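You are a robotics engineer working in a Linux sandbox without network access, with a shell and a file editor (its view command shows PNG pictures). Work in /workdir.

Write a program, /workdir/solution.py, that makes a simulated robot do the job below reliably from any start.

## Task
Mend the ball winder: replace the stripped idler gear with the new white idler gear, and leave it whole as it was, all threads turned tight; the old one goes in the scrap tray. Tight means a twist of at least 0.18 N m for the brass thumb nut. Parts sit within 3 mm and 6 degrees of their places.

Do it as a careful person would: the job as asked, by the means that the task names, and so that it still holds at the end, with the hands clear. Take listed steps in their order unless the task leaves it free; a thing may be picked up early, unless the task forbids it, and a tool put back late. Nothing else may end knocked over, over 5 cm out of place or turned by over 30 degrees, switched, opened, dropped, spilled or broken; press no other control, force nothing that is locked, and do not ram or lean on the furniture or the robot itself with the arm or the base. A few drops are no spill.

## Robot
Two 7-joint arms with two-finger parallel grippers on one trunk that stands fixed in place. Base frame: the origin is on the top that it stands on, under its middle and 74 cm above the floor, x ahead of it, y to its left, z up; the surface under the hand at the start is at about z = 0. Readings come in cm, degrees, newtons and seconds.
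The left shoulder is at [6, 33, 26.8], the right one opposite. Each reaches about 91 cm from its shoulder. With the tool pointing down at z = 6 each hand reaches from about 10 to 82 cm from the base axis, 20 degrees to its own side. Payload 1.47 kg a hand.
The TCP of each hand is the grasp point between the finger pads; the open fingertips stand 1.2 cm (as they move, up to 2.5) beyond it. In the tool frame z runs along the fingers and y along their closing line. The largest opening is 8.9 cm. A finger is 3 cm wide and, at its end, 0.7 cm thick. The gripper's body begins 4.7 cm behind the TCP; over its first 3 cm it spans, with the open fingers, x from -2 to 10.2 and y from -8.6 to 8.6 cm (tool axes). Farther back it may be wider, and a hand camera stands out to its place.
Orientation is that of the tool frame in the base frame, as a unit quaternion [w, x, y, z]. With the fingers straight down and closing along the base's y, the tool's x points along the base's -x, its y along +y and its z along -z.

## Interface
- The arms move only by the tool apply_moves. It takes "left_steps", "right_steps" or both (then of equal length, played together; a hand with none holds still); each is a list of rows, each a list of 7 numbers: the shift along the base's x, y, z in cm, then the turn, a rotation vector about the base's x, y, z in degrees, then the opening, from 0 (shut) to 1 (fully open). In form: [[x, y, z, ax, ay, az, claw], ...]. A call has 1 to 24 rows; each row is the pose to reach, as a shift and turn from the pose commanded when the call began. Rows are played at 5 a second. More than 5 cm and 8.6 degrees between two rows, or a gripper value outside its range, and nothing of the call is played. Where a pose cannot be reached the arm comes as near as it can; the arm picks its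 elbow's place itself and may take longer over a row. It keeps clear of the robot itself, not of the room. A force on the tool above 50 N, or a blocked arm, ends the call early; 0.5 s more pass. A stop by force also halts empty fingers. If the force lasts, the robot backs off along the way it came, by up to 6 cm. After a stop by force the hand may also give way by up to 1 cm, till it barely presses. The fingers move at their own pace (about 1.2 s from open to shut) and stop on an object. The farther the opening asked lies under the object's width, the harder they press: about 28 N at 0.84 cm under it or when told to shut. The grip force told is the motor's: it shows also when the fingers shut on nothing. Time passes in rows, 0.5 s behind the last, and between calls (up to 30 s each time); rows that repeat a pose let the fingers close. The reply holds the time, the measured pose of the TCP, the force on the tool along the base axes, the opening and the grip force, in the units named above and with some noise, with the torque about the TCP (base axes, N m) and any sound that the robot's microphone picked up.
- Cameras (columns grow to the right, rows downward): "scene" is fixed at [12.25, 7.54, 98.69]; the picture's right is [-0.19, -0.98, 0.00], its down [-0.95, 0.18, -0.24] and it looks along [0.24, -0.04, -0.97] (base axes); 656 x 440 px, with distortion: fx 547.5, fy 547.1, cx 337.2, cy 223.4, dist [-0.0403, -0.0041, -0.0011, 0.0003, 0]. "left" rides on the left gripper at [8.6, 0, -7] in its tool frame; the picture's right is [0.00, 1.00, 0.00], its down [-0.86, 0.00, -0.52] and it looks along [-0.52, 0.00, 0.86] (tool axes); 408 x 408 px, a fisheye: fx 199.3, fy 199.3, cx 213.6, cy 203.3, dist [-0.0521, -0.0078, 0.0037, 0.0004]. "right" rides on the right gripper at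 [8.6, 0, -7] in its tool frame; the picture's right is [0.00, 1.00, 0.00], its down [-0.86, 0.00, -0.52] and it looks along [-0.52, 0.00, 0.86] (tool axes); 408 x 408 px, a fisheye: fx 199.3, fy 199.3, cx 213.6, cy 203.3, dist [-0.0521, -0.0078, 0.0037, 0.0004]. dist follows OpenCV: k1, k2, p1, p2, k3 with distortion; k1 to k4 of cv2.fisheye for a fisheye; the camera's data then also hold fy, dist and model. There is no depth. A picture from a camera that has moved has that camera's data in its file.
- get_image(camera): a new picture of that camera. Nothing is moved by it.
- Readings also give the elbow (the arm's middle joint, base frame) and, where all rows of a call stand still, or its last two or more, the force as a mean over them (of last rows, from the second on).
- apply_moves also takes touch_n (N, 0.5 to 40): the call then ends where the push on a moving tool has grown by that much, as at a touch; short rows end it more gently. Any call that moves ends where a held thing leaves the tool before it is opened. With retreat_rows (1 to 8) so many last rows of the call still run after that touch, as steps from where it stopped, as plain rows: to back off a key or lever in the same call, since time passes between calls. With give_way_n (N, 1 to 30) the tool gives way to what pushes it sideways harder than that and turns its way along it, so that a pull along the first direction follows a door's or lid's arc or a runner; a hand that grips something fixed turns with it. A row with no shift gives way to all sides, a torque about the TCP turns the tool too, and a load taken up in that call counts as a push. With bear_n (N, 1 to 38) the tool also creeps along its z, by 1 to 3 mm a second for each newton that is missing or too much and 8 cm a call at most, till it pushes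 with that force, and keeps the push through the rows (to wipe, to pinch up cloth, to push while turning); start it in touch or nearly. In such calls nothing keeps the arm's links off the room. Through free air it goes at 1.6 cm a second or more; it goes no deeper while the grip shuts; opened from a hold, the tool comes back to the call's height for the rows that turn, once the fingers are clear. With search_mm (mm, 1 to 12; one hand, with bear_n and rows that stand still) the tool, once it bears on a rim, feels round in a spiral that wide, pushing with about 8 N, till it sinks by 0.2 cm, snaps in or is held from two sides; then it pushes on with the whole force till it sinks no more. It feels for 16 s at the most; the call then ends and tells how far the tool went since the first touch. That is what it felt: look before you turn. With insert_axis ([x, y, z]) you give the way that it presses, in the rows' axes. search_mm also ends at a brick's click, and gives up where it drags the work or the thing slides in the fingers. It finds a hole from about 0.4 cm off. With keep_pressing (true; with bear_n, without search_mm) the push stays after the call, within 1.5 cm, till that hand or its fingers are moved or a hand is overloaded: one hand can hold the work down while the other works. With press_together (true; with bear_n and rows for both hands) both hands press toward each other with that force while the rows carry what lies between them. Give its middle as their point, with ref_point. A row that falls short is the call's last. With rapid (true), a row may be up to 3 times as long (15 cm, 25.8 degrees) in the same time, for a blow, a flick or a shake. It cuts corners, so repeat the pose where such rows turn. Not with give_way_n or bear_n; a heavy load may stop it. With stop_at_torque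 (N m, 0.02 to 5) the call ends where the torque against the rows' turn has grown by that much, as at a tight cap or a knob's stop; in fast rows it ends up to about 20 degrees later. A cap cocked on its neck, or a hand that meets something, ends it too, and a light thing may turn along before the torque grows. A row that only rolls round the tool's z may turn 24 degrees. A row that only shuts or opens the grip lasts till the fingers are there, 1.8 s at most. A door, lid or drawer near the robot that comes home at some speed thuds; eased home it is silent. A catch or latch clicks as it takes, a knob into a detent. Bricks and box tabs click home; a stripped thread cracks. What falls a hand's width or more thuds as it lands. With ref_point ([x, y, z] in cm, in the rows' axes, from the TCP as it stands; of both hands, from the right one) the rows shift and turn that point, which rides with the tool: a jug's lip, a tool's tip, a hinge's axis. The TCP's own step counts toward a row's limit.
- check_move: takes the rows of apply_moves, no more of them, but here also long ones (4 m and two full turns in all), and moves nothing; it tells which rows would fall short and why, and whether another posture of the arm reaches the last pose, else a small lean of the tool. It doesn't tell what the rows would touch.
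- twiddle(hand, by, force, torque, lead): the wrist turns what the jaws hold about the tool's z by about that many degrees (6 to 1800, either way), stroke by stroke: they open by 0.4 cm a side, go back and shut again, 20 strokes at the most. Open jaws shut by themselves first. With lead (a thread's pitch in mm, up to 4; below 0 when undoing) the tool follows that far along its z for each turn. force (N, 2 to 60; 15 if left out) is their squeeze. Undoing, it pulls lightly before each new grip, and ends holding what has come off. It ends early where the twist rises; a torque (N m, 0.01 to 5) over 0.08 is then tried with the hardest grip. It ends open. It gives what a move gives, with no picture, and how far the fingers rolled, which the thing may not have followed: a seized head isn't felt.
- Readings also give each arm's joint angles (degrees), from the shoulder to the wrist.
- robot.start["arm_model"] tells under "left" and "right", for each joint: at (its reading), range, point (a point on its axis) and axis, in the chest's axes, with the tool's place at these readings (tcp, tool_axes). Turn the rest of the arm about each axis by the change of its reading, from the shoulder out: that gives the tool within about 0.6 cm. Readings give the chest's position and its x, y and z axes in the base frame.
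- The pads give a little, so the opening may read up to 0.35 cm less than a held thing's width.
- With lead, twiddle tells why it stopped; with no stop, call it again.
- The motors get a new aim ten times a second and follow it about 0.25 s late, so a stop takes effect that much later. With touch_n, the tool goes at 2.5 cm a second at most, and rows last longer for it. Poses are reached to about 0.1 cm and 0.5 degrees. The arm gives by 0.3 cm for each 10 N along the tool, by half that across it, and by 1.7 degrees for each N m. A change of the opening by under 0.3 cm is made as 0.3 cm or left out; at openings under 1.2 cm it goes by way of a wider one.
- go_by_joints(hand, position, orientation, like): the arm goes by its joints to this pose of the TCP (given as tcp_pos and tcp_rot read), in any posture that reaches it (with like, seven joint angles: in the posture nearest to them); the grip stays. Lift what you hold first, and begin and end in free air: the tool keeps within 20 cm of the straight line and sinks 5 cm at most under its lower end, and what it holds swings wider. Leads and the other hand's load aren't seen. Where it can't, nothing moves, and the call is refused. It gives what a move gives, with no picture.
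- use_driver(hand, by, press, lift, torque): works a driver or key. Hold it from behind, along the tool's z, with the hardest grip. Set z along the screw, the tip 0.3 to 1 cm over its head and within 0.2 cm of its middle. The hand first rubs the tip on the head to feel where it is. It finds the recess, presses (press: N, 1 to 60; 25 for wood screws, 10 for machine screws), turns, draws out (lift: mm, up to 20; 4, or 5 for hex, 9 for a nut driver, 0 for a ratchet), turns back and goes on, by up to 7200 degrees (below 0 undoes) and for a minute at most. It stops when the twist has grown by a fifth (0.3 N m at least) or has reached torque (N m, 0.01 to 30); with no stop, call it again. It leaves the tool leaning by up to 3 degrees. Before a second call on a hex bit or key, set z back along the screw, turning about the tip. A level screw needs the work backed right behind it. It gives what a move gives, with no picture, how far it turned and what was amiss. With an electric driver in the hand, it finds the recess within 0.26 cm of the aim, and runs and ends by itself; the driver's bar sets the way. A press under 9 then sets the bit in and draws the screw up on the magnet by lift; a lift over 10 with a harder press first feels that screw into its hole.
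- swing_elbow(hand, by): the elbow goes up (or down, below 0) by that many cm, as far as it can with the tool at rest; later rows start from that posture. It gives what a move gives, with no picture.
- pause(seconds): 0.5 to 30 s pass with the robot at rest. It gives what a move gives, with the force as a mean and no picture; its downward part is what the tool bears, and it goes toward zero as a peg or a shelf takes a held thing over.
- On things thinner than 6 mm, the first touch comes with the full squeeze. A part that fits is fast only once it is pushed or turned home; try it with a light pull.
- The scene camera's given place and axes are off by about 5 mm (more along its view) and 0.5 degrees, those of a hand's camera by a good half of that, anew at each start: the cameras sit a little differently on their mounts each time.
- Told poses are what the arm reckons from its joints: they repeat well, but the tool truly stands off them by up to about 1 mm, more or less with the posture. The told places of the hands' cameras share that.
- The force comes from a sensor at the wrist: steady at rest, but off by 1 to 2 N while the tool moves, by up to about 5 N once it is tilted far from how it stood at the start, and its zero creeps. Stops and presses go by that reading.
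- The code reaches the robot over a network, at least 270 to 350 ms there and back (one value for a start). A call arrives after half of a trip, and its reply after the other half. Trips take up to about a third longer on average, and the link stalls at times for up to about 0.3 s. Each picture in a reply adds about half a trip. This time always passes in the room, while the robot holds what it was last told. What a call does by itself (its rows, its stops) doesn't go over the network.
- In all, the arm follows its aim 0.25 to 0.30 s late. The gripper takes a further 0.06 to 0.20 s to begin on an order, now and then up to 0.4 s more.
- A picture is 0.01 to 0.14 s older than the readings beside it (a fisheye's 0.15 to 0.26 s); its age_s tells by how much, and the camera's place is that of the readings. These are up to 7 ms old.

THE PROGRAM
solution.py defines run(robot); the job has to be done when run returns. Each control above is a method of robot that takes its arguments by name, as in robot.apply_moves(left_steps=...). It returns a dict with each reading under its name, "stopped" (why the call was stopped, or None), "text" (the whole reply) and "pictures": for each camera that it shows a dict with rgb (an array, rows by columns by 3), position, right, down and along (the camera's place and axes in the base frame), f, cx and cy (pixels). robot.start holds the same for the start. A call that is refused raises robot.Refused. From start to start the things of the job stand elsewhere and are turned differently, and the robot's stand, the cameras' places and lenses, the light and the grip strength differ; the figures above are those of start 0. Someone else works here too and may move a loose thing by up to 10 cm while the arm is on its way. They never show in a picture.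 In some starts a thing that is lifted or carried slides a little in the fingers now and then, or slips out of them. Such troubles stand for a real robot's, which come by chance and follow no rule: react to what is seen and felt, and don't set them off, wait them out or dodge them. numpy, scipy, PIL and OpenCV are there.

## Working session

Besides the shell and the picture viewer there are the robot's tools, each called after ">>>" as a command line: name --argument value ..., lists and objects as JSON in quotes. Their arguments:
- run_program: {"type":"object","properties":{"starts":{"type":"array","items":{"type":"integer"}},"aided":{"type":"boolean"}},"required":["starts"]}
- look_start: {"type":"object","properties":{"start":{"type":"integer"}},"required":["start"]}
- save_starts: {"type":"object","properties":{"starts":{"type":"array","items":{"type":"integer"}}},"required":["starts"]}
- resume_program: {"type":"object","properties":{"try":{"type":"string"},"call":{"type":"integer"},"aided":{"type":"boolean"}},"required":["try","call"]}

Start 0 reads:
clock: 0.0
left_tcp_pos: [39.7, 23.85, 31.83]
left_tcp_rot: [0.001, 0.0, 1.0, 0.0]
left_force: [0.0, 0.0, 0.0]
left_wrist_torque: [0.0, 0.0, 0.0]
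left_opening: 8.87
left_grasp_force: 0.1
left_joint angles: [35.9, -26.7, -16.4, 126.4, -7.4, 79.3, -157.5]
left_elbow: [-0.1, 39.3, 55.2]
right_tcp_pos: [37.56, -10.93, 34.24]
right_tcp_rot: [0.0, 0.0, 1.0, 0.0]
right_force: [0.0, 0.0, 0.0]
right_wrist_torque: [0.0, 0.0, 0.0]
right_opening: 8.87
right_grasp_force: 0.0
right_joint angles: [48.0, -18.4, -10.9, 116.5, -3.5, 81.6, -141.8]
right_elbow: [3.79, -36.89, 56.21]
chest position: [-0.01, -0.01, 26.8]
chest axes: [[1.0, 0.0, 0.0], [0.0, 1.0, 0.0], [0.0, 0.0, 1.0]]
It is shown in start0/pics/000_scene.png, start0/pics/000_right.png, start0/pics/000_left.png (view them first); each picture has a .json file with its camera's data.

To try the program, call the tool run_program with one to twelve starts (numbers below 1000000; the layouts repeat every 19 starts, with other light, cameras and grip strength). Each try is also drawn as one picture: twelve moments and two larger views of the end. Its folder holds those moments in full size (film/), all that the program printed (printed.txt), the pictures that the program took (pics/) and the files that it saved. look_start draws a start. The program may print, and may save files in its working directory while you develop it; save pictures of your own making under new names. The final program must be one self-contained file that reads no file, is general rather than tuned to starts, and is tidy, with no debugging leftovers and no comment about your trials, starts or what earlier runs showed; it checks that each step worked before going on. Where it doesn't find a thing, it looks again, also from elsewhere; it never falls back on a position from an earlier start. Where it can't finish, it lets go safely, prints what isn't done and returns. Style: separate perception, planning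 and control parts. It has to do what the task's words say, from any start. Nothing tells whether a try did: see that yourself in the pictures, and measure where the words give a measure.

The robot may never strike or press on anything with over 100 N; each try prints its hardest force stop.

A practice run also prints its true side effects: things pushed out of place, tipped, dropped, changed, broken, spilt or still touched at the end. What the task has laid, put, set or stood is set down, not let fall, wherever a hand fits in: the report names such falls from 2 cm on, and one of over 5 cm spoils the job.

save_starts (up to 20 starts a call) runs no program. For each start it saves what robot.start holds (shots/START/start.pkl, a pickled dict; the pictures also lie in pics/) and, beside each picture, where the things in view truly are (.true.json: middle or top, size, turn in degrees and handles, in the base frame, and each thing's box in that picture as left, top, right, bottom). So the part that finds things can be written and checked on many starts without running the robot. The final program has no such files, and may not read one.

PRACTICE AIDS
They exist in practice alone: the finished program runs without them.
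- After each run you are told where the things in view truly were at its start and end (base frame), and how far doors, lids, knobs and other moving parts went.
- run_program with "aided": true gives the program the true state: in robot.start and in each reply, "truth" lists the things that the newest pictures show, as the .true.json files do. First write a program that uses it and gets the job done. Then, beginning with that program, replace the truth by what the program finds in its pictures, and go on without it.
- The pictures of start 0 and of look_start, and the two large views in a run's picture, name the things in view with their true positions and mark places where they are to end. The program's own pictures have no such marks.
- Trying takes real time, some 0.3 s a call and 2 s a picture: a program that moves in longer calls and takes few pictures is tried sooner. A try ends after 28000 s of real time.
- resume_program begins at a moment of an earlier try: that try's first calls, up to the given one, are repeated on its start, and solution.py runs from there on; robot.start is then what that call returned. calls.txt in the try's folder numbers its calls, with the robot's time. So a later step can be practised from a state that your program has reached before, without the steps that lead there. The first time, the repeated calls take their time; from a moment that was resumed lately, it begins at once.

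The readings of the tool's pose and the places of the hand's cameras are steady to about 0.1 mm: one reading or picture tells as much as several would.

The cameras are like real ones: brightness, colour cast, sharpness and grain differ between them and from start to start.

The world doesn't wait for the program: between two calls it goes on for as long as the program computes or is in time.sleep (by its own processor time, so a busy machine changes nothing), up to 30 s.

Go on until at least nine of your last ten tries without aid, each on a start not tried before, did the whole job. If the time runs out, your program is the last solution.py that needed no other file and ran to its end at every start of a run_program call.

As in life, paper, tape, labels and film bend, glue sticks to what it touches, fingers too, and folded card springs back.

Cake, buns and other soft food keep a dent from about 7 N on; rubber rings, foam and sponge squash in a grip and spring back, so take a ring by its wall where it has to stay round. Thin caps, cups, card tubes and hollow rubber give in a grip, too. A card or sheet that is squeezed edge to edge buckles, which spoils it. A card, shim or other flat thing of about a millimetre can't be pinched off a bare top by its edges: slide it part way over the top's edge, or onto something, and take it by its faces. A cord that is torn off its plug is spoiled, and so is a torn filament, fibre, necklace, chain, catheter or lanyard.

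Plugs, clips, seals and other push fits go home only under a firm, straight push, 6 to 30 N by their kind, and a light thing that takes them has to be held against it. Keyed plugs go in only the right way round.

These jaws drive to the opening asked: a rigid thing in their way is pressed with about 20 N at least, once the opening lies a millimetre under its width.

```bash
cd /workdir; ls -laR . | head -50; nproc; free -g; python3 -c "import numpy, scipy, cv2, PIL; print(numpy.__version__, scipy.__version__, cv2.__version__, PIL.__version__)"
```

```text
.:
total 16
drwxr-xr-x  4 agent agent 4096 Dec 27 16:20 .
drwxr-xr-x 22 root  root  4096 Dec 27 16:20 ..
drwxr-xr-x  2 agent agent 4096 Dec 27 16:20 pics
drwxr-xr-x  3 agent agent 4096 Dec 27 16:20 start0

./pics:
total 8
drwxr-xr-x 2 agent agent 4096 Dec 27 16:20 .
drwxr-xr-x 4 agent agent 4096 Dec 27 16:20 ..

./start0:
total 12
drwxr-xr-x 3 agent agent 4096 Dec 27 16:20 .
drwxr-xr-x 4 agent agent 4096 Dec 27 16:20 ..
drwxr-xr-x 2 agent agent 4096 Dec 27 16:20 pics

./start0/pics:
total 908
drwxr-xr-x 2 agent agent   4096 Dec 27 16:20 .
drwxr-xr-x 3 agent agent   4096 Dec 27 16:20 ..
-rw-r--r-- 1 agent agent    267 Jan  1  1970 000_left.json
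-rw-r--r-- 1 agent agent 220940 Jan  1  1970 000_left.png
-rw-r--r-- 1 agent agent    271 Jan  1  1970 000_right.json
-rw-r--r-- 1 agent agent 264441 Jan  1  1970 000_right.png
-rw-r--r-- 1 agent agent    275 Jan  1  1970 000_scene.json
-rw-r--r-- 1 agent agent 419359 Jan  1  1970 000_scene.png
2
               total        used        free      shared  buff/cache   available
Mem:               3           0           3           0           0           3
Swap:              0           0           0
2.3.5 1.16.1 4.12.0 12.3.0
```

View /workdir/start0/pics/000_scene.png

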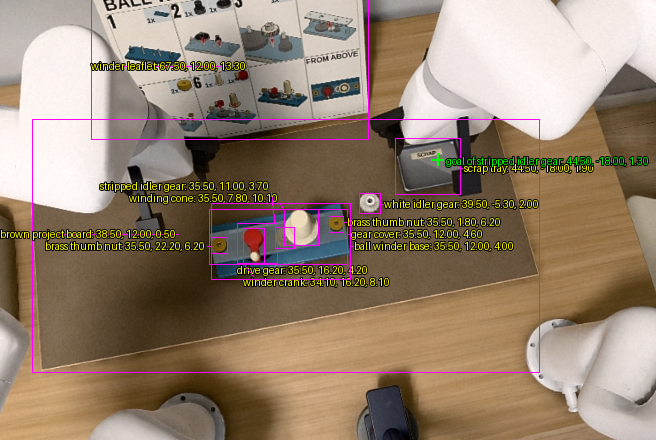

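View /workdir/start0/pics/000_right.png

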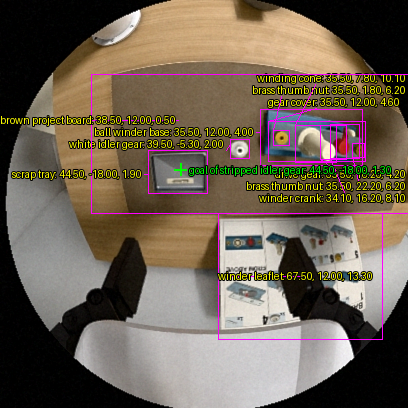

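View /workdir/start0/pics/000_left.png

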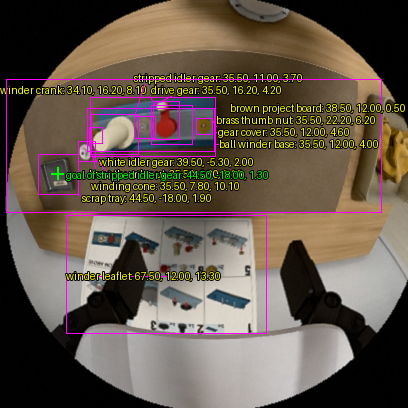

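>>> save_starts --starts '[0,1,2,3,4,5,6,7,8,9,10,11,12,13,14,15,16,17,18]'

```text
shots/0: start.pkl, pics/000_scene.true.json, pics/000_right.true.json, pics/000_left.true.json
shots/1: start.pkl, pics/000_scene.true.json, pics/000_right.true.json, pics/000_left.true.json
shots/2: start.pkl, pics/000_scene.true.json, pics/000_right.true.json, pics/000_left.true.json
shots/3: start.pkl, pics/000_scene.true.json, pics/000_right.true.json, pics/000_left.true.json
shots/4: start.pkl, pics/000_scene.true.json, pics/000_right.true.json, pics/000_left.true.json
shots/5: start.pkl, pics/000_scene.true.json, pics/000_right.true.json, pics/000_left.true.json
shots/6: start.pkl, pics/000_scene.true.json, pics/000_right.true.json, pics/000_left.true.json
shots/7: start.pkl, pics/000_scene.true.json, pics/000_right.true.json, pics/000_left.true.json
shots/8: start.pkl, pics/000_scene.true.json, pics/000_right.true.json, pics/000_left.true.json
shots/9: start.pkl, pics/000_scene.true.json, pics/000_right.true.json, pics/000_left.true.json
shots/10: start.pkl, pics/000_scene.true.json, pics/000_right.true.json, pics/000_left.true.json
shots/11: start.pkl, pics/000_scene.true.json, pics/000_right.true.json, pics/000_left.true.json
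shots/12: start.pkl, pics/000_scene.true.json, pics/000_right.true.json, pics/000_left.true.json
shots/13: start.pkl, pics/000_scene.true.json, pics/000_right.true.json, pics/000_left.true.json
shots/14: start.pkl, pics/000_scene.true.json, pics/000_right.true.json, pics/000_left.true.json
shots/15: start.pkl, pics/000_scene.true.json, pics/000_right.true.json, pics/000_left.true.json
shots/16: start.pkl, pics/000_scene.true.json, pics/000_right.true.json, pics/000_left.true.json
shots/17: start.pkl, pics/000_scene.true.json, pics/000_right.true.json, pics/000_left.true.json
shots/18: start.pkl, pics/000_scene.true.json, pics/000_right.true.json, pics/000_left.true.json
```

```bash
cd /workdir; cat start0/pics/*.json
```

```text
{"position": [31.13, 23.78, 38.79], "right": [0.0, 1.0, -0.0009], "down": [0.8557, 0.0004, 0.5175], "along": [0.5175, -0.0008, -0.8557], "f": 199.3, "cx": 213.6, "cy": 203.3, "fy": 199.3, "dist": [-0.0521, -0.0078, 0.0037, 0.0004], "model": "fisheye", "age_s": 0.195}{"position": [29.0, -10.81, 41.21], "right": [-0.0001, 1.0, -0.0006], "down": [0.8564, 0.0004, 0.5162], "along": [0.5162, -0.0005, -0.8564], "f": 199.3, "cx": 213.6, "cy": 203.3, "fy": 199.3, "dist": [-0.0521, -0.0078, 0.0037, 0.0004], "model": "fisheye", "age_s": 0.162}{"position": [12.25, 7.54, 98.69], "right": [-0.1867, -0.9824, 0.0], "down": [-0.9539, 0.1813, -0.2393], "along": [0.2351, -0.0447, -0.9709], "f": 547.5, "cx": 337.2, "cy": 223.4, "fy": 547.1, "dist": [-0.0403, -0.0041, -0.0011, 0.0003, 0], "model": "radial", "age_s": 0.095}
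```

```bash
cd /workdir; ls shots/0 shots/0/pics; python3 -m json.tool shots/0/pics/000_scene.true.json | tr -d ' \n' | sed 's/{"name"/\n{"name"/g'; echo; python3 -c "
import pickle
s=pickle.load(open('shots/0/start.pkl','rb'))
for k,v in s.items():
    if k=='pictures':
        for c,p in v.items(): print(c,{a:(b if a!='rgb' else b.shape) for a,b in p.items()})
    else: print(k,repr(v))
"
```

```text
shots/0:
pics
start.pkl

shots/0/pics:
000_left.json
000_left.png
000_left.true.json
000_right.json
000_right.png
000_right.true.json
000_scene.json
000_scene.png
000_scene.true.json
{"time_s":0.0,"things":[
{"name":"drivegear","centre":[35.5,16.2,4.2],"size":[6.7,6.7,3.1],"yaw":-90.0,"tilt":0,"foot_top_z":[2.6,5.7],"box":[237,223,277,263]},
{"name":"whiteidlergear","centre":[39.5,-5.3,2.0],"size":[3.5,3.5,2.1],"yaw":-89.0,"tilt":0,"foot_top_z":[0.9,3.0],"box":[359,193,380,213]},
{"name":"gearcover","centre":[35.5,12.0,4.6],"size":[23.6,5.4,1.6],"yaw":-90.0,"tilt":0,"foot_top_z":[3.8,5.4],"box":[209,209,347,264]},
{"name":"brassthumbnut","centre":[35.5,22.2,6.2],"size":[2.6,2.6,1.6],"yaw":-90.0,"tilt":0,"foot_top_z":[5.4,7.0],"box":[211,237,227,253]},
{"name":"brassthumbnut","centre":[35.5,1.8,6.2],"size":[2.6,2.6,1.6],"yaw":-90.0,"tilt":0,"foot_top_z":[5.4,7.0],"box":[329,216,343,232]},
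{"name":"windercrank","centre":[34.1,16.2,8.1],"size":[3.2,6.0,4.8],"yaw":-90.0,"tilt":0,"foot_top_z":[5.7,10.5],"box":[243,228,264,263]},
{"name":"windingcone","centre":[35.5,7.8,10.1],"size":[5.8,5.8,8.7],"yaw":-90.0,"tilt":0,"foot_top_z":[5.7,14.4],"box":[284,209,318,245]},
{"name":"strippedidlergear","centre":[35.5,11.0,3.7],"size":[3.5,3.5,2.1],"yaw":-90.0,"tilt":0,"foot_top_z":[2.6,4.7],"box":[275,227,294,248]},
{"name":"scraptray","top":[44.5,-18.0,1.3],"size":[11.0,8.0],"yaw":-90.0},
{"name":"ballwinderbase","centre":[35.5,12.0,4.0],"size":[24.0,9.6,6.1],"yaw":-90.0,"tilt":0,"foot_top_z":[0.9,7.0],"box":[211,203,350,279]},
{"name":"brownprojectboard","centre":[38.5,12.0,0.5],"size":[90.0,36.0,0.9],"yaw":-90.0,"tilt":0,"foot_top_z":[0.0,0.9],"box":[32,119,539,372]},
{"name":"scraptray","centre":[44.5,-18.0,1.9],"size":[12.0,9.0,2.0],"yaw":-90.0,"tilt":0,"foot_top_z":[0.9,2.9],"box":[395,138,460,194]},
{"name":"winderleaflet","centre":[67.5,12.0,13.3],"size":[42.0,19.3,26.5],"yaw":-90.0,"tilt":0,"foot_top_z":[0.0,26.5],"box":[91,-11,368,139]}]}
stopped None
text 'clock: 0.0\nleft_tcp_pos: [39.7, 23.85, 31.83]\nleft_tcp_rot: [0.001, 0.0, 1.0, 0.0]\nleft_force: [0.0, 0.0, 0.0]\nleft_wrist_torque: [0.0, 0.0, 0.0]\nleft_opening: 8.87\nleft_grasp_force: 0.1\nleft_joint angles: [35.9, -26.7, -16.4, 126.4, -7.4, 79.3, -157.5]\nleft_elbow: [-0.1, 39.3, 55.2]\nright_tcp_pos: [37.56, -10.93, 34.24]\nright_tcp_rot: [0.0, 0.0, 1.0, 0.0]\nright_force: [0.0, 0.0, 0.0]\nright_wrist_torque: [0.0, 0.0, 0.0]\nright_opening: 8.87\nright_grasp_force: 0.0\nright_joint angles: [48.0, -18.4, -10.9, 116.5, -3.5, 81.6, -141.8]\nright_elbow: [3.79, -36.89, 56.21]\nchest position: [-0.01, -0.01, 26.8]\nchest axes: [[1.0, 0.0, 0.0], [0.0, 1.0, 0.0], [0.0, 0.0, 1.0]]'
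clock 0.0
left_tcp_pos [39.7, 23.85, 31.83]
left_tcp_rot [0.001, 0.0, 1.0, 0.0]
left_force [0.0, 0.0, 0.0]
left_wrist_torque [0.0, 0.0, 0.0]
left_opening 8.87
left_grasp_force 0.1
left_joint angles [35.9, -26.7, -16.4, 126.4, -7.4, 79.3, -157.5]
left_elbow [-0.1, 39.3, 55.2]
right_tcp_pos [37.56, -10.93, 34.24]
right_tcp_rot [0.0, 0.0, 1.0, 0.0]
right_force [0.0, 0.0, 0.0]
right_wrist_torque [0.0, 0.0, 0.0]
right_opening 8.87
right_grasp_force 0.0
right_joint angles [48.0, -18.4, -10.9, 116.5, -3.5, 81.6, -141.8]
right_elbow [3.79, -36.89, 56.21]
chest position [-0.01, -0.01, 26.8]
chest axes [[1.0, 0.0, 0.0], [0.0, 1.0, 0.0], [0.0, 0.0, 1.0]]
scene {'position': array([12.25,  7.54, 98.69]), 'right': array([-0.1867, -0.9824,  0.    ]), 'down': array([-0.9539,  0.1813, -0.2393]), 'along': array([ 0.2351, -0.0447, -0.9709]), 'f': 547.5, 'cx': 337.2, 'cy': 223.4, 'fy': 547.1, 'dist': array([-0.0403, -0.0041, -0.0011,  0.0003,  0.    ]), 'model': 'radial', 'age_s': 0.095, 'rgb': (440, 656, 3)}
right {'position': array([ 29.  , -10.81,  41.21]), 'right': array([-1.e-04,  1.e+00, -6.e-04]), 'down': array([8.564e-01, 4.000e-04, 5.162e-01]), 'along': array([ 5.162e-01, -5.000e-04, -8.564e-01]), 'f': 199.3, 'cx': 213.6, 'cy': 203.3, 'fy': 199.3, 'dist': array([-0.0521, -0.0078,  0.0037,  0.0004]), 'model': 'fisheye', 'age_s': 0.162, 'rgb': (408, 408, 3)}
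left {'position': array([31.13, 23.78, 38.79]), 'right': array([ 0.e+00,  1.e+00, -9.e-04]), 'down': array([8.557e-01, 4.000e-04, 5.175e-01]), 'along': array([ 5.175e-01, -8.000e-04, -8.557e-01]), 'f': 199.3, 'cx': 213.6, 'cy': 203.3, 'fy': 199.3, 'dist': array([-0.0521, -0.0078,  0.0037,  0.0004]), 'model': 'fisheye', 'age_s': 0.195, 'rgb': (408, 408, 3)}
arm_model {'left': {'at': [35.89, -26.69, -16.44, 126.45, -7.42, 79.3, -157.48], 'range': [[-175.0, 175.0], [-116.0, 118.0], [-175.0, 175.0], [-3.0, 181.0], [-175.0, 175.0], [-95.0, 178.0], [-175.0, 175.0]], 'point': [[6.0, 33.0, 0.0], [6.0, 33.0, 0.0], [-4.66, 40.72, 26.18], [-0.15, 39.28, 28.44], [32.65, 26.79, 29.69], [32.65, 26.79, 29.69], [39.68, 23.87, 20.0]], 'axis': [[0.0, 0.0, -1.0], [0.5863, 0.8101, 0.0], [0.3639, -0.2634, -0.8934], [0.3574, 0.9252, -0.1271], [-0.9081, 0.3761, 0.1842], [0.3826, 0.9239, -0.0002], [-0.0013, 0.0007, 1.0]], 'slides': [False, False, False, False, False, False, False], 'tcp': [39.7, 23.86, 5.02], 'tool_axes': [[-1.0, -0.0004, -0.0013], [-0.0004, 1.0, -0.0007], [0.0013, -0.0007, -1.0]]}, 'right': {'at': [48.05, -18.43, -10.87, 116.51, -3.47, 81.65, -141.79], 'range': [[-175.0, 175.0], [-116.0, 118.0], [-175.0, 175.0], [-3.0, 181.0], [-175.0, 175.0], [-95.0, 178.0], [-175.0, 175.0]], 'point': [[6.0, -33.0, 0.0], [6.0, -33.0, 0.0], [-0.19, -39.89, 27.8], [3.82, -36.91, 29.43], [31.61, -15.62, 32.1], [31.61, -15.62, 32.1], [37.58, -10.92, 22.39]], 'axis': [[0.0, 0.0, 1.0], [-0.7437, 0.6685, 0.0], [-0.2113, -0.2351, 0.9487], [-0.6107, 0.7896, 0.0596], [0.7772, 0.6122, -0.1457], [-0.6188, 0.7856, -0.0002], [-0.0002, -0.0004, -1.0]], 'slides': [False, False, False, False, False, False, False], 'tcp': [37.57, -10.92, 7.41], 'tool_axes': [[-1.0, -0.0003, 0.0002], [-0.0003, 1.0, -0.0004], [-0.0002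, -0.0004, -1.0]]}}
```

```bash
cd /workdir; mkdir -p tmp; python3 -c "
import json
for s in range(19):
    t=json.load(open(f'shots/{s}/pics/000_scene.true.json'))['things']
    print('---',s)
    for x in t:
        if 'centre' in x: print('  ',x['name'],x['centre'],x['size'],x['yaw'])
" | head -150
python3 -c "
from PIL import Image
ims=[Image.open(f'shots/{s}/pics/000_scene.png') for s in range(19)]
for k in range(0,19,6):
    W=Image.new('RGB',(656*3,440*2))
    for i,im in enumerate(ims[k:k+6]): W.paste(im,((i%3)*656,(i//3)*440))
    W.save(f'tmp/sheet{k}.png')
"
```

```text
--- 0
   drive gear [35.5, 16.2, 4.2] [6.7, 6.7, 3.1] -90.0
   white idler gear [39.5, -5.3, 2.0] [3.5, 3.5, 2.1] -89.0
   gear cover [35.5, 12.0, 4.6] [23.6, 5.4, 1.6] -90.0
   brass thumb nut [35.5, 22.2, 6.2] [2.6, 2.6, 1.6] -90.0
   brass thumb nut [35.5, 1.8, 6.2] [2.6, 2.6, 1.6] -90.0
   winder crank [34.1, 16.2, 8.1] [3.2, 6.0, 4.8] -90.0
   winding cone [35.5, 7.8, 10.1] [5.8, 5.8, 8.7] -90.0
   stripped idler gear [35.5, 11.0, 3.7] [3.5, 3.5, 2.1] -90.0
   ball winder base [35.5, 12.0, 4.0] [24.0, 9.6, 6.1] -90.0
   brown project board [38.5, 12.0, 0.5] [90.0, 36.0, 0.9] -90.0
   scrap tray [44.5, -18.0, 1.9] [12.0, 9.0, 2.0] -90.0
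   winder leaflet [67.5, 12.0, 13.3] [42.0, 19.3, 26.5] -90.0
--- 1
   drive gear [35.5, -23.8, 4.2] [6.7, 6.7, 3.1] -90.0
   cone pinion [35.5, -32.2, 4.2] [2.7, 2.7, 3.1] -90.0
   white idler gear [39.5, -48.2, 2.0] [3.5, 3.5, 2.1] 156.0
   gear cover [35.5, -28.0, 4.6] [23.6, 5.4, 1.6] -90.0
   brass thumb nut [35.5, -17.8, 6.2] [2.6, 2.6, 1.6] -90.0
   brass thumb nut [35.5, -38.2, 6.2] [2.6, 2.6, 1.6] -90.0
   winder crank [34.1, -23.8, 8.1] [3.2, 6.0, 4.8] -90.0
   winding cone [35.5, -32.2, 10.1] [5.8, 5.8, 8.7] -90.0
   stripped idler gear [35.5, -29.0, 3.7] [3.5, 3.5, 2.1] -90.0
   scrap tray [44.5, -58.0, 1.9] [12.0, 9.0, 2.0] -90.0
   ball winder base [35.5, -28.0, 4.0] [24.0, 9.6, 6.1] -90.0
   brown project board [38.5, -28.0, 0.5] [90.0, 36.0, 0.9] -90.0
   winder leaflet [67.5, -28.0, 13.3] [42.0, 19.3, 26.5] -90.0
--- 2
   drive gear [35.5, 16.2, 4.2] [6.7, 6.7, 3.1] -90.0
   cone pinion [35.5, 7.8, 4.2] [2.7, 2.7, 3.1] -90.0
   white idler gear [36.9, -9.0, 2.0] [3.5, 3.5, 2.1] 178.0
   gear cover [35.5, 12.0, 4.6] [23.6, 5.4, 1.6] -90.0
   brass thumb nut [35.5, 22.2, 6.2] [2.6, 2.6, 1.6] -90.0
   brass thumb nut [35.5, 1.8, 6.2] [2.6, 2.6, 1.6] -90.0
   winder crank [34.1, 16.2, 8.1] [3.2, 6.0, 4.8] -90.0
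   winding cone [35.5, 7.8, 10.1] [5.8, 5.8, 8.7] -90.0
   stripped idler gear [35.5, 11.0, 3.7] [3.5, 3.5, 2.1] -90.0
   scrap tray [44.5, -18.0, 1.9] [12.0, 9.0, 2.0] -90.0
   ball winder base [35.5, 12.0, 4.0] [24.0, 9.6, 6.1] -90.0
   brown project board [38.5, 12.0, 0.5] [90.0, 36.0, 0.9] -90.0
   winder leaflet [67.5, 12.0, 13.3] [42.0, 19.3, 26.5] -90.0
--- 3
   drive gear [35.5, -18.8, 4.2] [6.7, 6.7, 3.1] -90.0
   cone pinion [35.5, -27.2, 4.2] [2.7, 2.7, 3.1] -90.0
   white idler gear [45.3, -29.1, 2.0] [3.5, 3.5, 2.1] 121.0
   gear cover [35.5, -23.0, 4.6] [23.6, 5.4, 1.6] -90.0
   brass thumb nut [35.5, -12.8, 6.2] [2.6, 2.6, 1.6] -90.0
   brass thumb nut [35.5, -33.2, 6.2] [2.6, 2.6, 1.6] -90.0
   winder crank [34.1, -18.8, 8.1] [3.2, 6.0, 4.8] -90.0
   winding cone [35.5, -27.2, 10.1] [5.8, 5.8, 8.7] -90.0
   stripped idler gear [35.5, -24.0, 3.7] [3.5, 3.5, 2.1] -90.0
   scrap tray [40.8, -46.0, 1.9] [12.0, 9.0, 2.0] 176.0
   ball winder base [35.5, -23.0, 4.0] [24.0, 9.6, 6.1] -90.0
   brown project board [38.5, -23.0, 0.5] [90.0, 36.0, 0.9] -90.0
   winder leaflet [68.4, -25.4, 13.3] [42.0, 19.3, 26.5] -90.0
--- 4
   drive gear [35.5, -23.8, 4.2] [6.7, 6.7, 3.1] -90.0
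   cone pinion [35.5, -32.2, 4.2] [2.7, 2.7, 3.1] -90.0
   white idler gear [42.4, -43.6, 2.0] [3.5, 3.5, 2.1] -24.0
   gear cover [35.5, -28.0, 4.6] [23.6, 5.4, 1.6] -90.0
   brass thumb nut [35.5, -17.8, 6.2] [2.6, 2.6, 1.6] -90.0
   brass thumb nut [35.5, -38.2, 6.2] [2.6, 2.6, 1.6] -90.0
   winder crank [34.1, -23.8, 8.1] [3.2, 6.0, 4.8] -90.0
   winding cone [35.5, -32.2, 10.1] [5.8, 5.8, 8.7] -90.0
   stripped idler gear [35.5, -29.0, 3.7] [3.5, 3.5, 2.1] -90.0
   scrap tray [44.5, -58.0, 1.9] [12.0, 9.0, 2.0] -90.0
   ball winder base [35.5, -28.0, 4.0] [24.0, 9.6, 6.1] -90.0
   brown project board [38.5, -28.0, 0.5] [90.0, 36.0, 0.9] -90.0
   winder leaflet [67.5, -28.0, 13.3] [42.0, 19.3, 26.5] -90.0
--- 5
   drive gear [35.5, 16.2, 4.2] [6.7, 6.7, 3.1] -90.0
   cone pinion [35.5, 7.8, 4.2] [2.7, 2.7, 3.1] -90.0
   white idler gear [45.3, 9.0, 2.0] [3.5, 3.5, 2.1] -95.0
   gear cover [35.5, 12.0, 4.6] [23.6, 5.4, 1.6] -90.0
   brass thumb nut [35.5, 22.2, 6.2] [2.6, 2.6, 1.6] -90.0
   brass thumb nut [35.5, 1.8, 6.2] [2.6, 2.6, 1.6] -90.0
   winder crank [34.1, 16.2, 8.1] [3.2, 6.0, 4.8] -90.0
   winding cone [35.5, 7.8, 10.1] [5.8, 5.8, 8.7] -90.0
   stripped idler gear [35.5, 11.0, 3.7] [3.5, 3.5, 2.1] -90.0
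   ball winder base [35.5, 12.0, 4.0] [24.0, 9.6, 6.1] -90.0
   brown project board [38.5, 12.0, 0.5] [90.0, 36.0, 0.9] -90.0
   scrap tray [44.5, -18.0, 1.9] [12.0, 9.0, 2.0] -90.0
   winder leaflet [68.0, 7.1, 13.3] [42.0, 19.3, 26.5] -90.0
--- 6
   drive gear [35.5, 16.2, 4.2] [6.7, 6.7, 3.1] -90.0
   cone pinion [35.5, 7.8, 4.2] [2.7, 2.7, 3.1] -90.0
   white idler gear [39.5, -8.0, 2.0] [3.5, 3.5, 2.1] 179.0
   gear cover [35.5, 12.0, 4.6] [23.6, 5.4, 1.6] -90.0
   brass thumb nut [35.5, 22.2, 6.2] [2.6, 2.6, 1.6] -90.0
   brass thumb nut [35.5, 1.8, 6.2] [2.6, 2.6, 1.6] -90.0
   winder crank [34.1, 16.2, 8.1] [3.2, 6.0, 4.8] -90.0
   winding cone [35.5, 7.8, 10.1] [5.8, 5.8, 8.7] -90.0
   stripped idler gear [35.5, 11.0, 3.7] [3.5, 3.5, 2.1] -90.0
   scrap tray [44.5, -18.0, 1.9] [12.0, 9.0, 2.0] -90.0
   ball winder base [35.5, 12.0, 4.0] [24.0, 9.6, 6.1] -90.0
   brown project board [38.5, 12.0, 0.5] [90.0, 36.0, 0.9] -90.0
   winder leaflet [67.9, 8.6, 13.3] [42.0, 19.3, 26.5] -90.0
--- 7
   drive gear [35.5, 16.2, 4.2] [6.7, 6.7, 3.1] -90.0
   cone pinion [35.5, 7.8, 4.2] [2.7, 2.7, 3.1] -90.0
   white idler gear [44.2, 8.1, 2.0] [3.5, 3.5, 2.1] 53.0
   gear cover [35.5, 12.0, 4.6] [23.6, 5.4, 1.6] -90.0
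   brass thumb nut [35.5, 22.2, 6.2] [2.6, 2.6, 1.6] -90.0
   brass thumb nut [35.5, 1.8, 6.2] [2.6, 2.6, 1.6] -90.0
   winder crank [34.1, 16.2, 8.1] [3.2, 6.0, 4.8] -90.0
   winding cone [35.5, 7.8, 10.1] [5.8, 5.8, 8.7] -90.0
   stripped idler gear [35.5, 11.0, 3.7] [3.5, 3.5, 2.1] -90.0
   scrap tray [44.5, -18.0, 1.9] [12.0, 9.0, 2.0] -90.0
   ball winder base [35.5, 12.0, 4.0] [24.0, 9.6, 6.1] -90.0
   winder leaflet [67.5, 12.0, 13.3] [42.0, 19.3, 26.5] -90.0
   brown project board [38.5, 12.0, 0.5] [90.0, 36.0, 0.9] -90.0
--- 8
   drive gear [35.5, 16.2, 4.2] [6.7, 6.7, 3.1] -90.0
   cone pinion [35.5, 7.8, 4.2] [2.7, 2.7, 3.1] -90.0
   white idler gear [37.7, -8.0, 2.0] [3.5, 3.5, 2.1] 141.0
   gear cover [35.5, 12.0, 4.6] [23.6, 5.4, 1.6] -90.0
   brass thumb nut [35.5, 22.2, 6.2] [2.6, 2.6, 1.6] -90.0
   brass thumb nut [35.5, 1.8, 6.2] [2.6, 2.6, 1.6] -90.0
   winder crank [34.1, 16.2, 8.1] [3.2, 6.0, 4.8] -90.0
   winding cone [35.5, 7.8, 10.1] [5.8, 5.8, 8.7] -90.0
   stripped idler gear [35.5, 11.0, 3.7] [3.5, 3.5, 2.1] -90.0
   ball winder base [35.5, 12.0, 4.0] [24.0, 9.6, 6.1] -90.0
   brown project board [38.5, 12.0, 0.5] [90.0, 36.0, 0.9] -90.0
   winder leaflet [67.5, 12.0, 13.3] [42.0, 19.3, 26.5] -90.0
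   scrap tray [44.5, -18.0, 1.9] [12.0, 9.0, 2.0] -90.0
--- 9
   drive gear [30.5, -28.8, 4.2] [6.7, 6.7, 3.1] -90.0
   cone pinion [30.5, -37.2, 4.2] [2.7, 2.7, 3.1] -90.0
   white idler gear [34.7, -49.5, 2.0] [3.5, 3.5, 2.1] -71.0
   gear cover [30.5, -33.0, 4.6] [23.6, 5.4, 1.6] -90.0
   brass thumb nut [30.5, -22.8, 6.2] [2.6, 2.6, 1.6] -90.0
   brass thumb nut [30.5, -43.2, 6.2] [2.6, 2.6, 1.6] -90.0
   winder crank [29.1, -28.8, 8.1] [3.2, 6.0, 4.8] -90.0
   winding cone [30.5, -37.2, 10.1] [5.8, 5.8, 8.7] -90.0
   stripped idler gear [30.5, -34.0, 3.7] [3.5, 3.5, 2.1] -90.0
   scrap tray [32.4, -61.2, 1.9] [12.0, 9.0, 2.0] -18.0
   ball winder base [30.5, -33.0, 4.0] [24.0, 9.6, 6.1] -90.0
   brown project board [33.5, -33.0, 0.5] [90.0, 36.0, 0.9] -90.0
   winder leaflet [62.5, -33.0, 13.3] [42.0, 19.3, 26.5] -90.0Traceback (most recent call last):
  File "<string>", line 7, in <module>
    if 'centre' in x: print('  ',x['name'],x['centre'],x['size'],x['yaw'])
                                                       ~^^^^^^^^
KeyError: 'size'
```

View /workdir/tmp/sheet0.png

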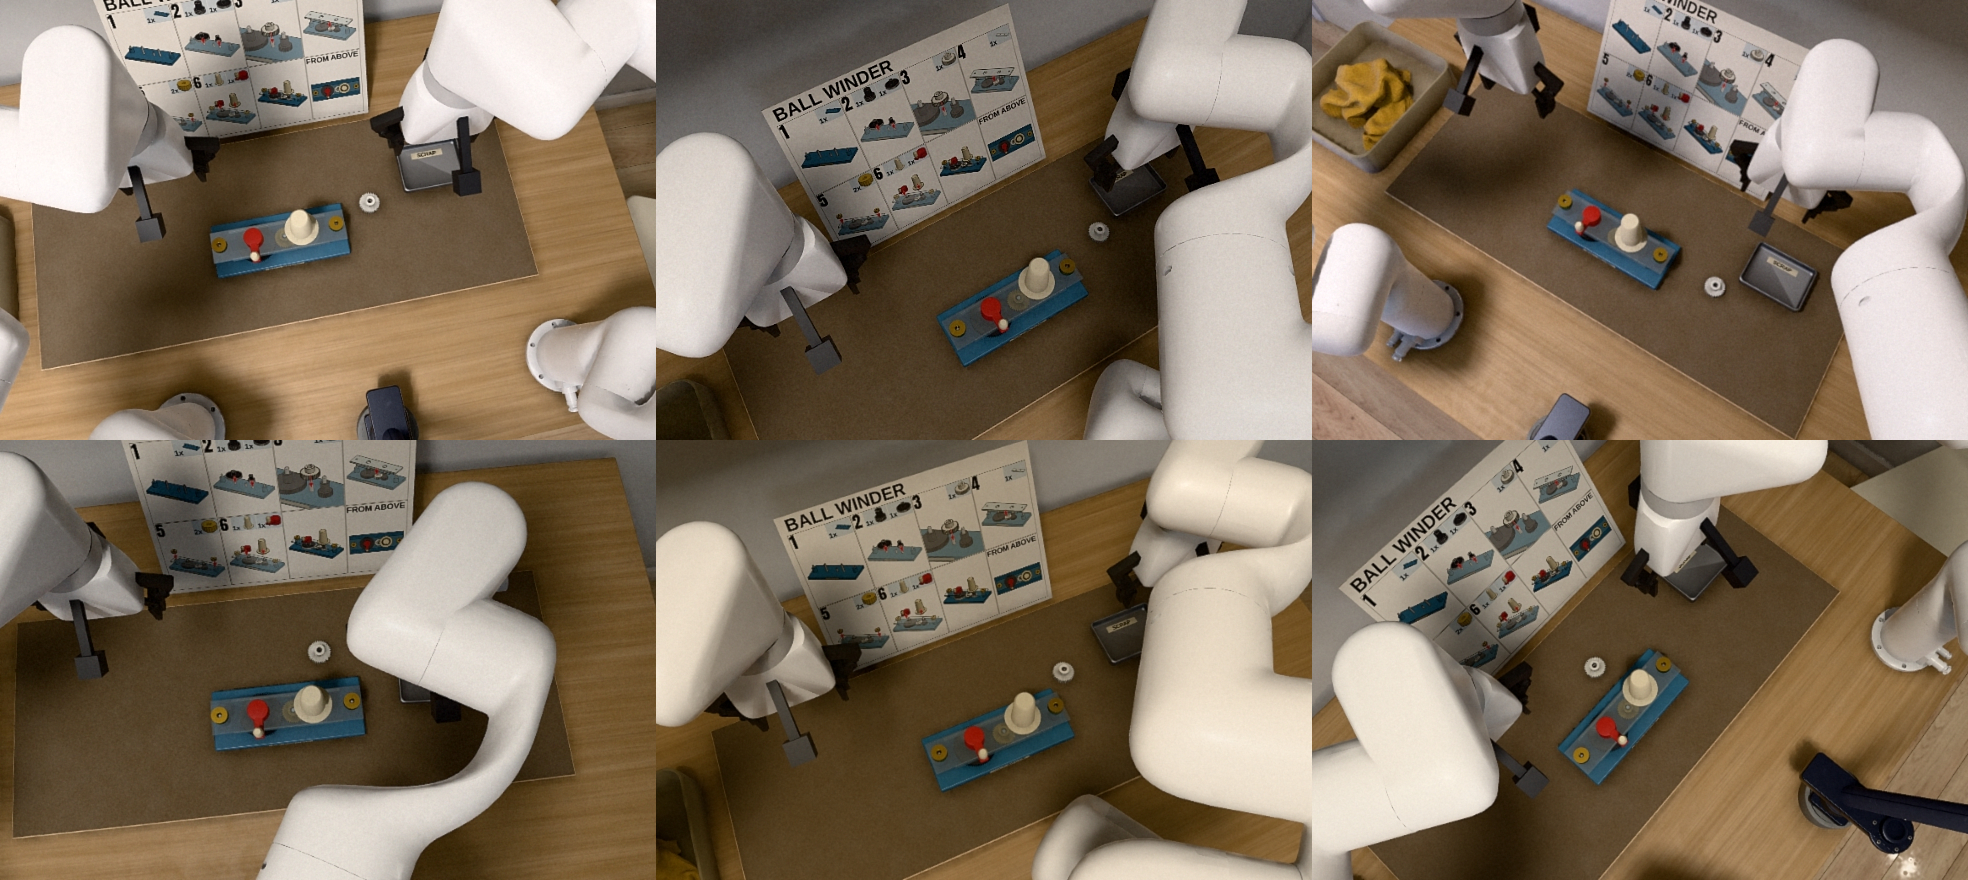

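```bash
cd /workdir; python3 -c "
import json,pickle
for s in range(19):
    d={}
    for c in ['scene','left','right']:
      for x in json.load(open(f'shots/{s}/pics/000_{c}.true.json'))['things']:
        if 'centre' in x: d[x['name']]=x
    st=pickle.load(open(f'shots/{s}/start.pkl','rb'))
    f=lambda n:(d[n]['centre'][:2],d[n].get('yaw')) if n in d else None
    print(s,'base',f('ball winder base'),'white',f('white idler gear'),'tray',f('scrap tray'),'leaf',f('winder leaflet'),'crank',f('winder crank'),st['left_tcp_pos'],st['right_tcp_pos'],[n for n in d if n not in ['drive gear','cone pinion','white idler gear','gear cover','brass thumb nut','winder crank','winding cone','stripped idler gear','scrap tray','ball winder base','brown project board','winder leaflet']])
"
python3 -c "
from PIL import Image
im=Image.open('shots/1/pics/000_scene.png').crop((100,0,400,250)).resize((1500,1250),Image.LANCZOS); im.save('tmp/a.png')
"
```

```text
0 base ([35.5, 12.0], -90.0) white ([39.5, -5.3], -89.0) tray ([44.5, -18.0], -90.0) leaf ([67.5, 12.0], -90.0) crank ([34.1, 16.2], -90.0) [39.7, 23.85, 31.83] [37.56, -10.93, 34.24] []
1 base ([35.5, -28.0], -90.0) white ([39.5, -48.2], 156.0) tray ([44.5, -58.0], -90.0) leaf ([67.5, -28.0], -90.0) crank ([34.1, -23.8], -90.0) [39.12, -2.89, 33.65] [35.68, -45.09, 32.97] []
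2 base ([35.5, 12.0], -90.0) white ([36.9, -9.0], 178.0) tray ([44.5, -18.0], -90.0) leaf ([67.5, 12.0], -90.0) crank ([34.1, 16.2], -90.0) [37.53, 27.11, 33.47] [44.81, -11.52, 27.76] []
3 base ([35.5, -23.0], -90.0) white ([45.3, -29.1], 121.0) tray ([40.8, -46.0], 176.0) leaf ([68.4, -25.4], -90.0) crank ([34.1, -18.8], -90.0) [46.0, -4.78, 27.44] [36.99, -40.32, 31.15] []
4 base ([35.5, -28.0], -90.0) white ([42.4, -43.6], -24.0) tray ([44.5, -58.0], -90.0) leaf ([67.5, -28.0], -90.0) crank ([34.1, -23.8], -90.0) [38.91, -4.27, 32.89] [37.93, -51.6, 30.9] []
5 base ([35.5, 12.0], -90.0) white ([45.3, 9.0], -95.0) tray ([44.5, -18.0], -90.0) leaf ([68.0, 7.1], -90.0) crank ([34.1, 16.2], -90.0) [41.04, 27.96, 31.16] [39.04, -2.82, 33.29] []
6 base ([35.5, 12.0], -90.0) white ([39.5, -8.0], 179.0) tray ([44.5, -18.0], -90.0) leaf ([67.9, 8.6], -90.0) crank ([34.1, 16.2], -90.0) [36.61, 28.25, 31.43] [38.32, -7.95, 28.42] []
7 base ([35.5, 12.0], -90.0) white ([44.2, 8.1], 53.0) tray ([44.5, -18.0], -90.0) leaf ([67.5, 12.0], -90.0) crank ([34.1, 16.2], -90.0) [37.21, 32.55, 32.44] [46.18, -2.91, 29.46] []
8 base ([35.5, 12.0], -90.0) white ([37.7, -8.0], 141.0) tray ([44.5, -18.0], -90.0) leaf ([67.5, 12.0], -90.0) crank ([34.1, 16.2], -90.0) [44.06, 27.98, 26.78] [38.26, -8.31, 33.52] []
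9 base ([30.5, -33.0], -90.0) white ([34.7, -49.5], -71.0) tray ([32.4, -61.2], -18.0) leaf ([62.5, -33.0], -90.0) crank ([29.1, -28.8], -90.0) [46.26, -1.38, 27.84] [37.54, -51.95, 31.4] ['yellow jumper', 'canvas basket']
10 base ([30.5, -33.0], -90.0) white ([38.3, -50.7], 88.0) tray ([39.5, -63.0], -90.0) leaf ([62.6, -32.3], -90.0) crank ([29.1, -28.8], -90.0) [46.21, -3.12, 33.14] [41.31, -47.55, 35.76] []
11 base ([35.5, 12.0], -90.0) white ([41.3, -6.3], -77.0) tray ([44.5, -18.0], -90.0) leaf ([67.5, 12.0], -90.0) crank ([34.1, 16.2], -90.0) [33.77, 19.82, 34.85] [38.27, -8.36, 31.56] []
12 base ([35.5, -28.0], -90.0) white ([33.1, -45.5], 71.0) tray ([44.5, -58.0], -90.0) leaf ([68.1, -28.8], -89.0) crank ([34.1, -23.8], -90.0) [38.65, -6.33, 32.77] [42.9, -46.71, 35.64] []
13 base ([35.5, -23.0], -90.0) white ([44.0, -32.2], 31.0) tray ([44.5, -53.0], -90.0) leaf ([68.1, -18.6], -90.0) crank ([34.1, -18.8], -90.0) [46.26, -1.78, 32.8] [37.68, -45.22, 29.58] []
14 base ([35.5, -28.0], -90.0) white ([44.3, -25.9], 136.0) tray ([44.5, -58.0], -90.0) leaf ([67.8, -21.1], -91.0) crank ([34.1, -23.8], -90.0) [46.24, -1.98, 34.44] [36.26, -39.22, 33.63] []
15 base ([35.5, -33.0], -90.0) white ([42.2, -50.2], -11.0) tray ([37.1, -59.2], 169.0) leaf ([67.5, -33.0], -90.0) crank ([34.1, -28.8], -90.0) [38.84, -5.58, 31.22] [38.8, -52.84, 29.87] ['yellow jumper', 'canvas basket']
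16 base ([35.5, 12.0], -90.0) white ([42.2, -4.5], -36.0) tray ([44.5, -18.0], -90.0) leaf ([67.9, 13.9], -90.0) crank ([34.1, 16.2], -90.0) [39.13, 24.68, 28.84] [45.89, -6.15, 25.26] []
17 base ([35.5, 12.0], -90.0) white ([43.7, -8.6], -96.0) tray ([44.5, -18.0], -90.0) leaf ([67.5, 12.0], -90.0) crank ([34.1, 16.2], -90.0) [48.67, 39.78, 29.16] [38.5, -7.17, 28.14] ['yellow jumper']
18 base ([30.5, 7.0], -90.0) white ([39.3, 0.6], 171.0) tray ([29.9, -19.4], 165.0) leaf ([62.8, 8.1], -90.0) crank ([29.1, 11.2], -90.0) [38.19, 26.02, 35.64] [38.67, -6.58, 32.49] []
```

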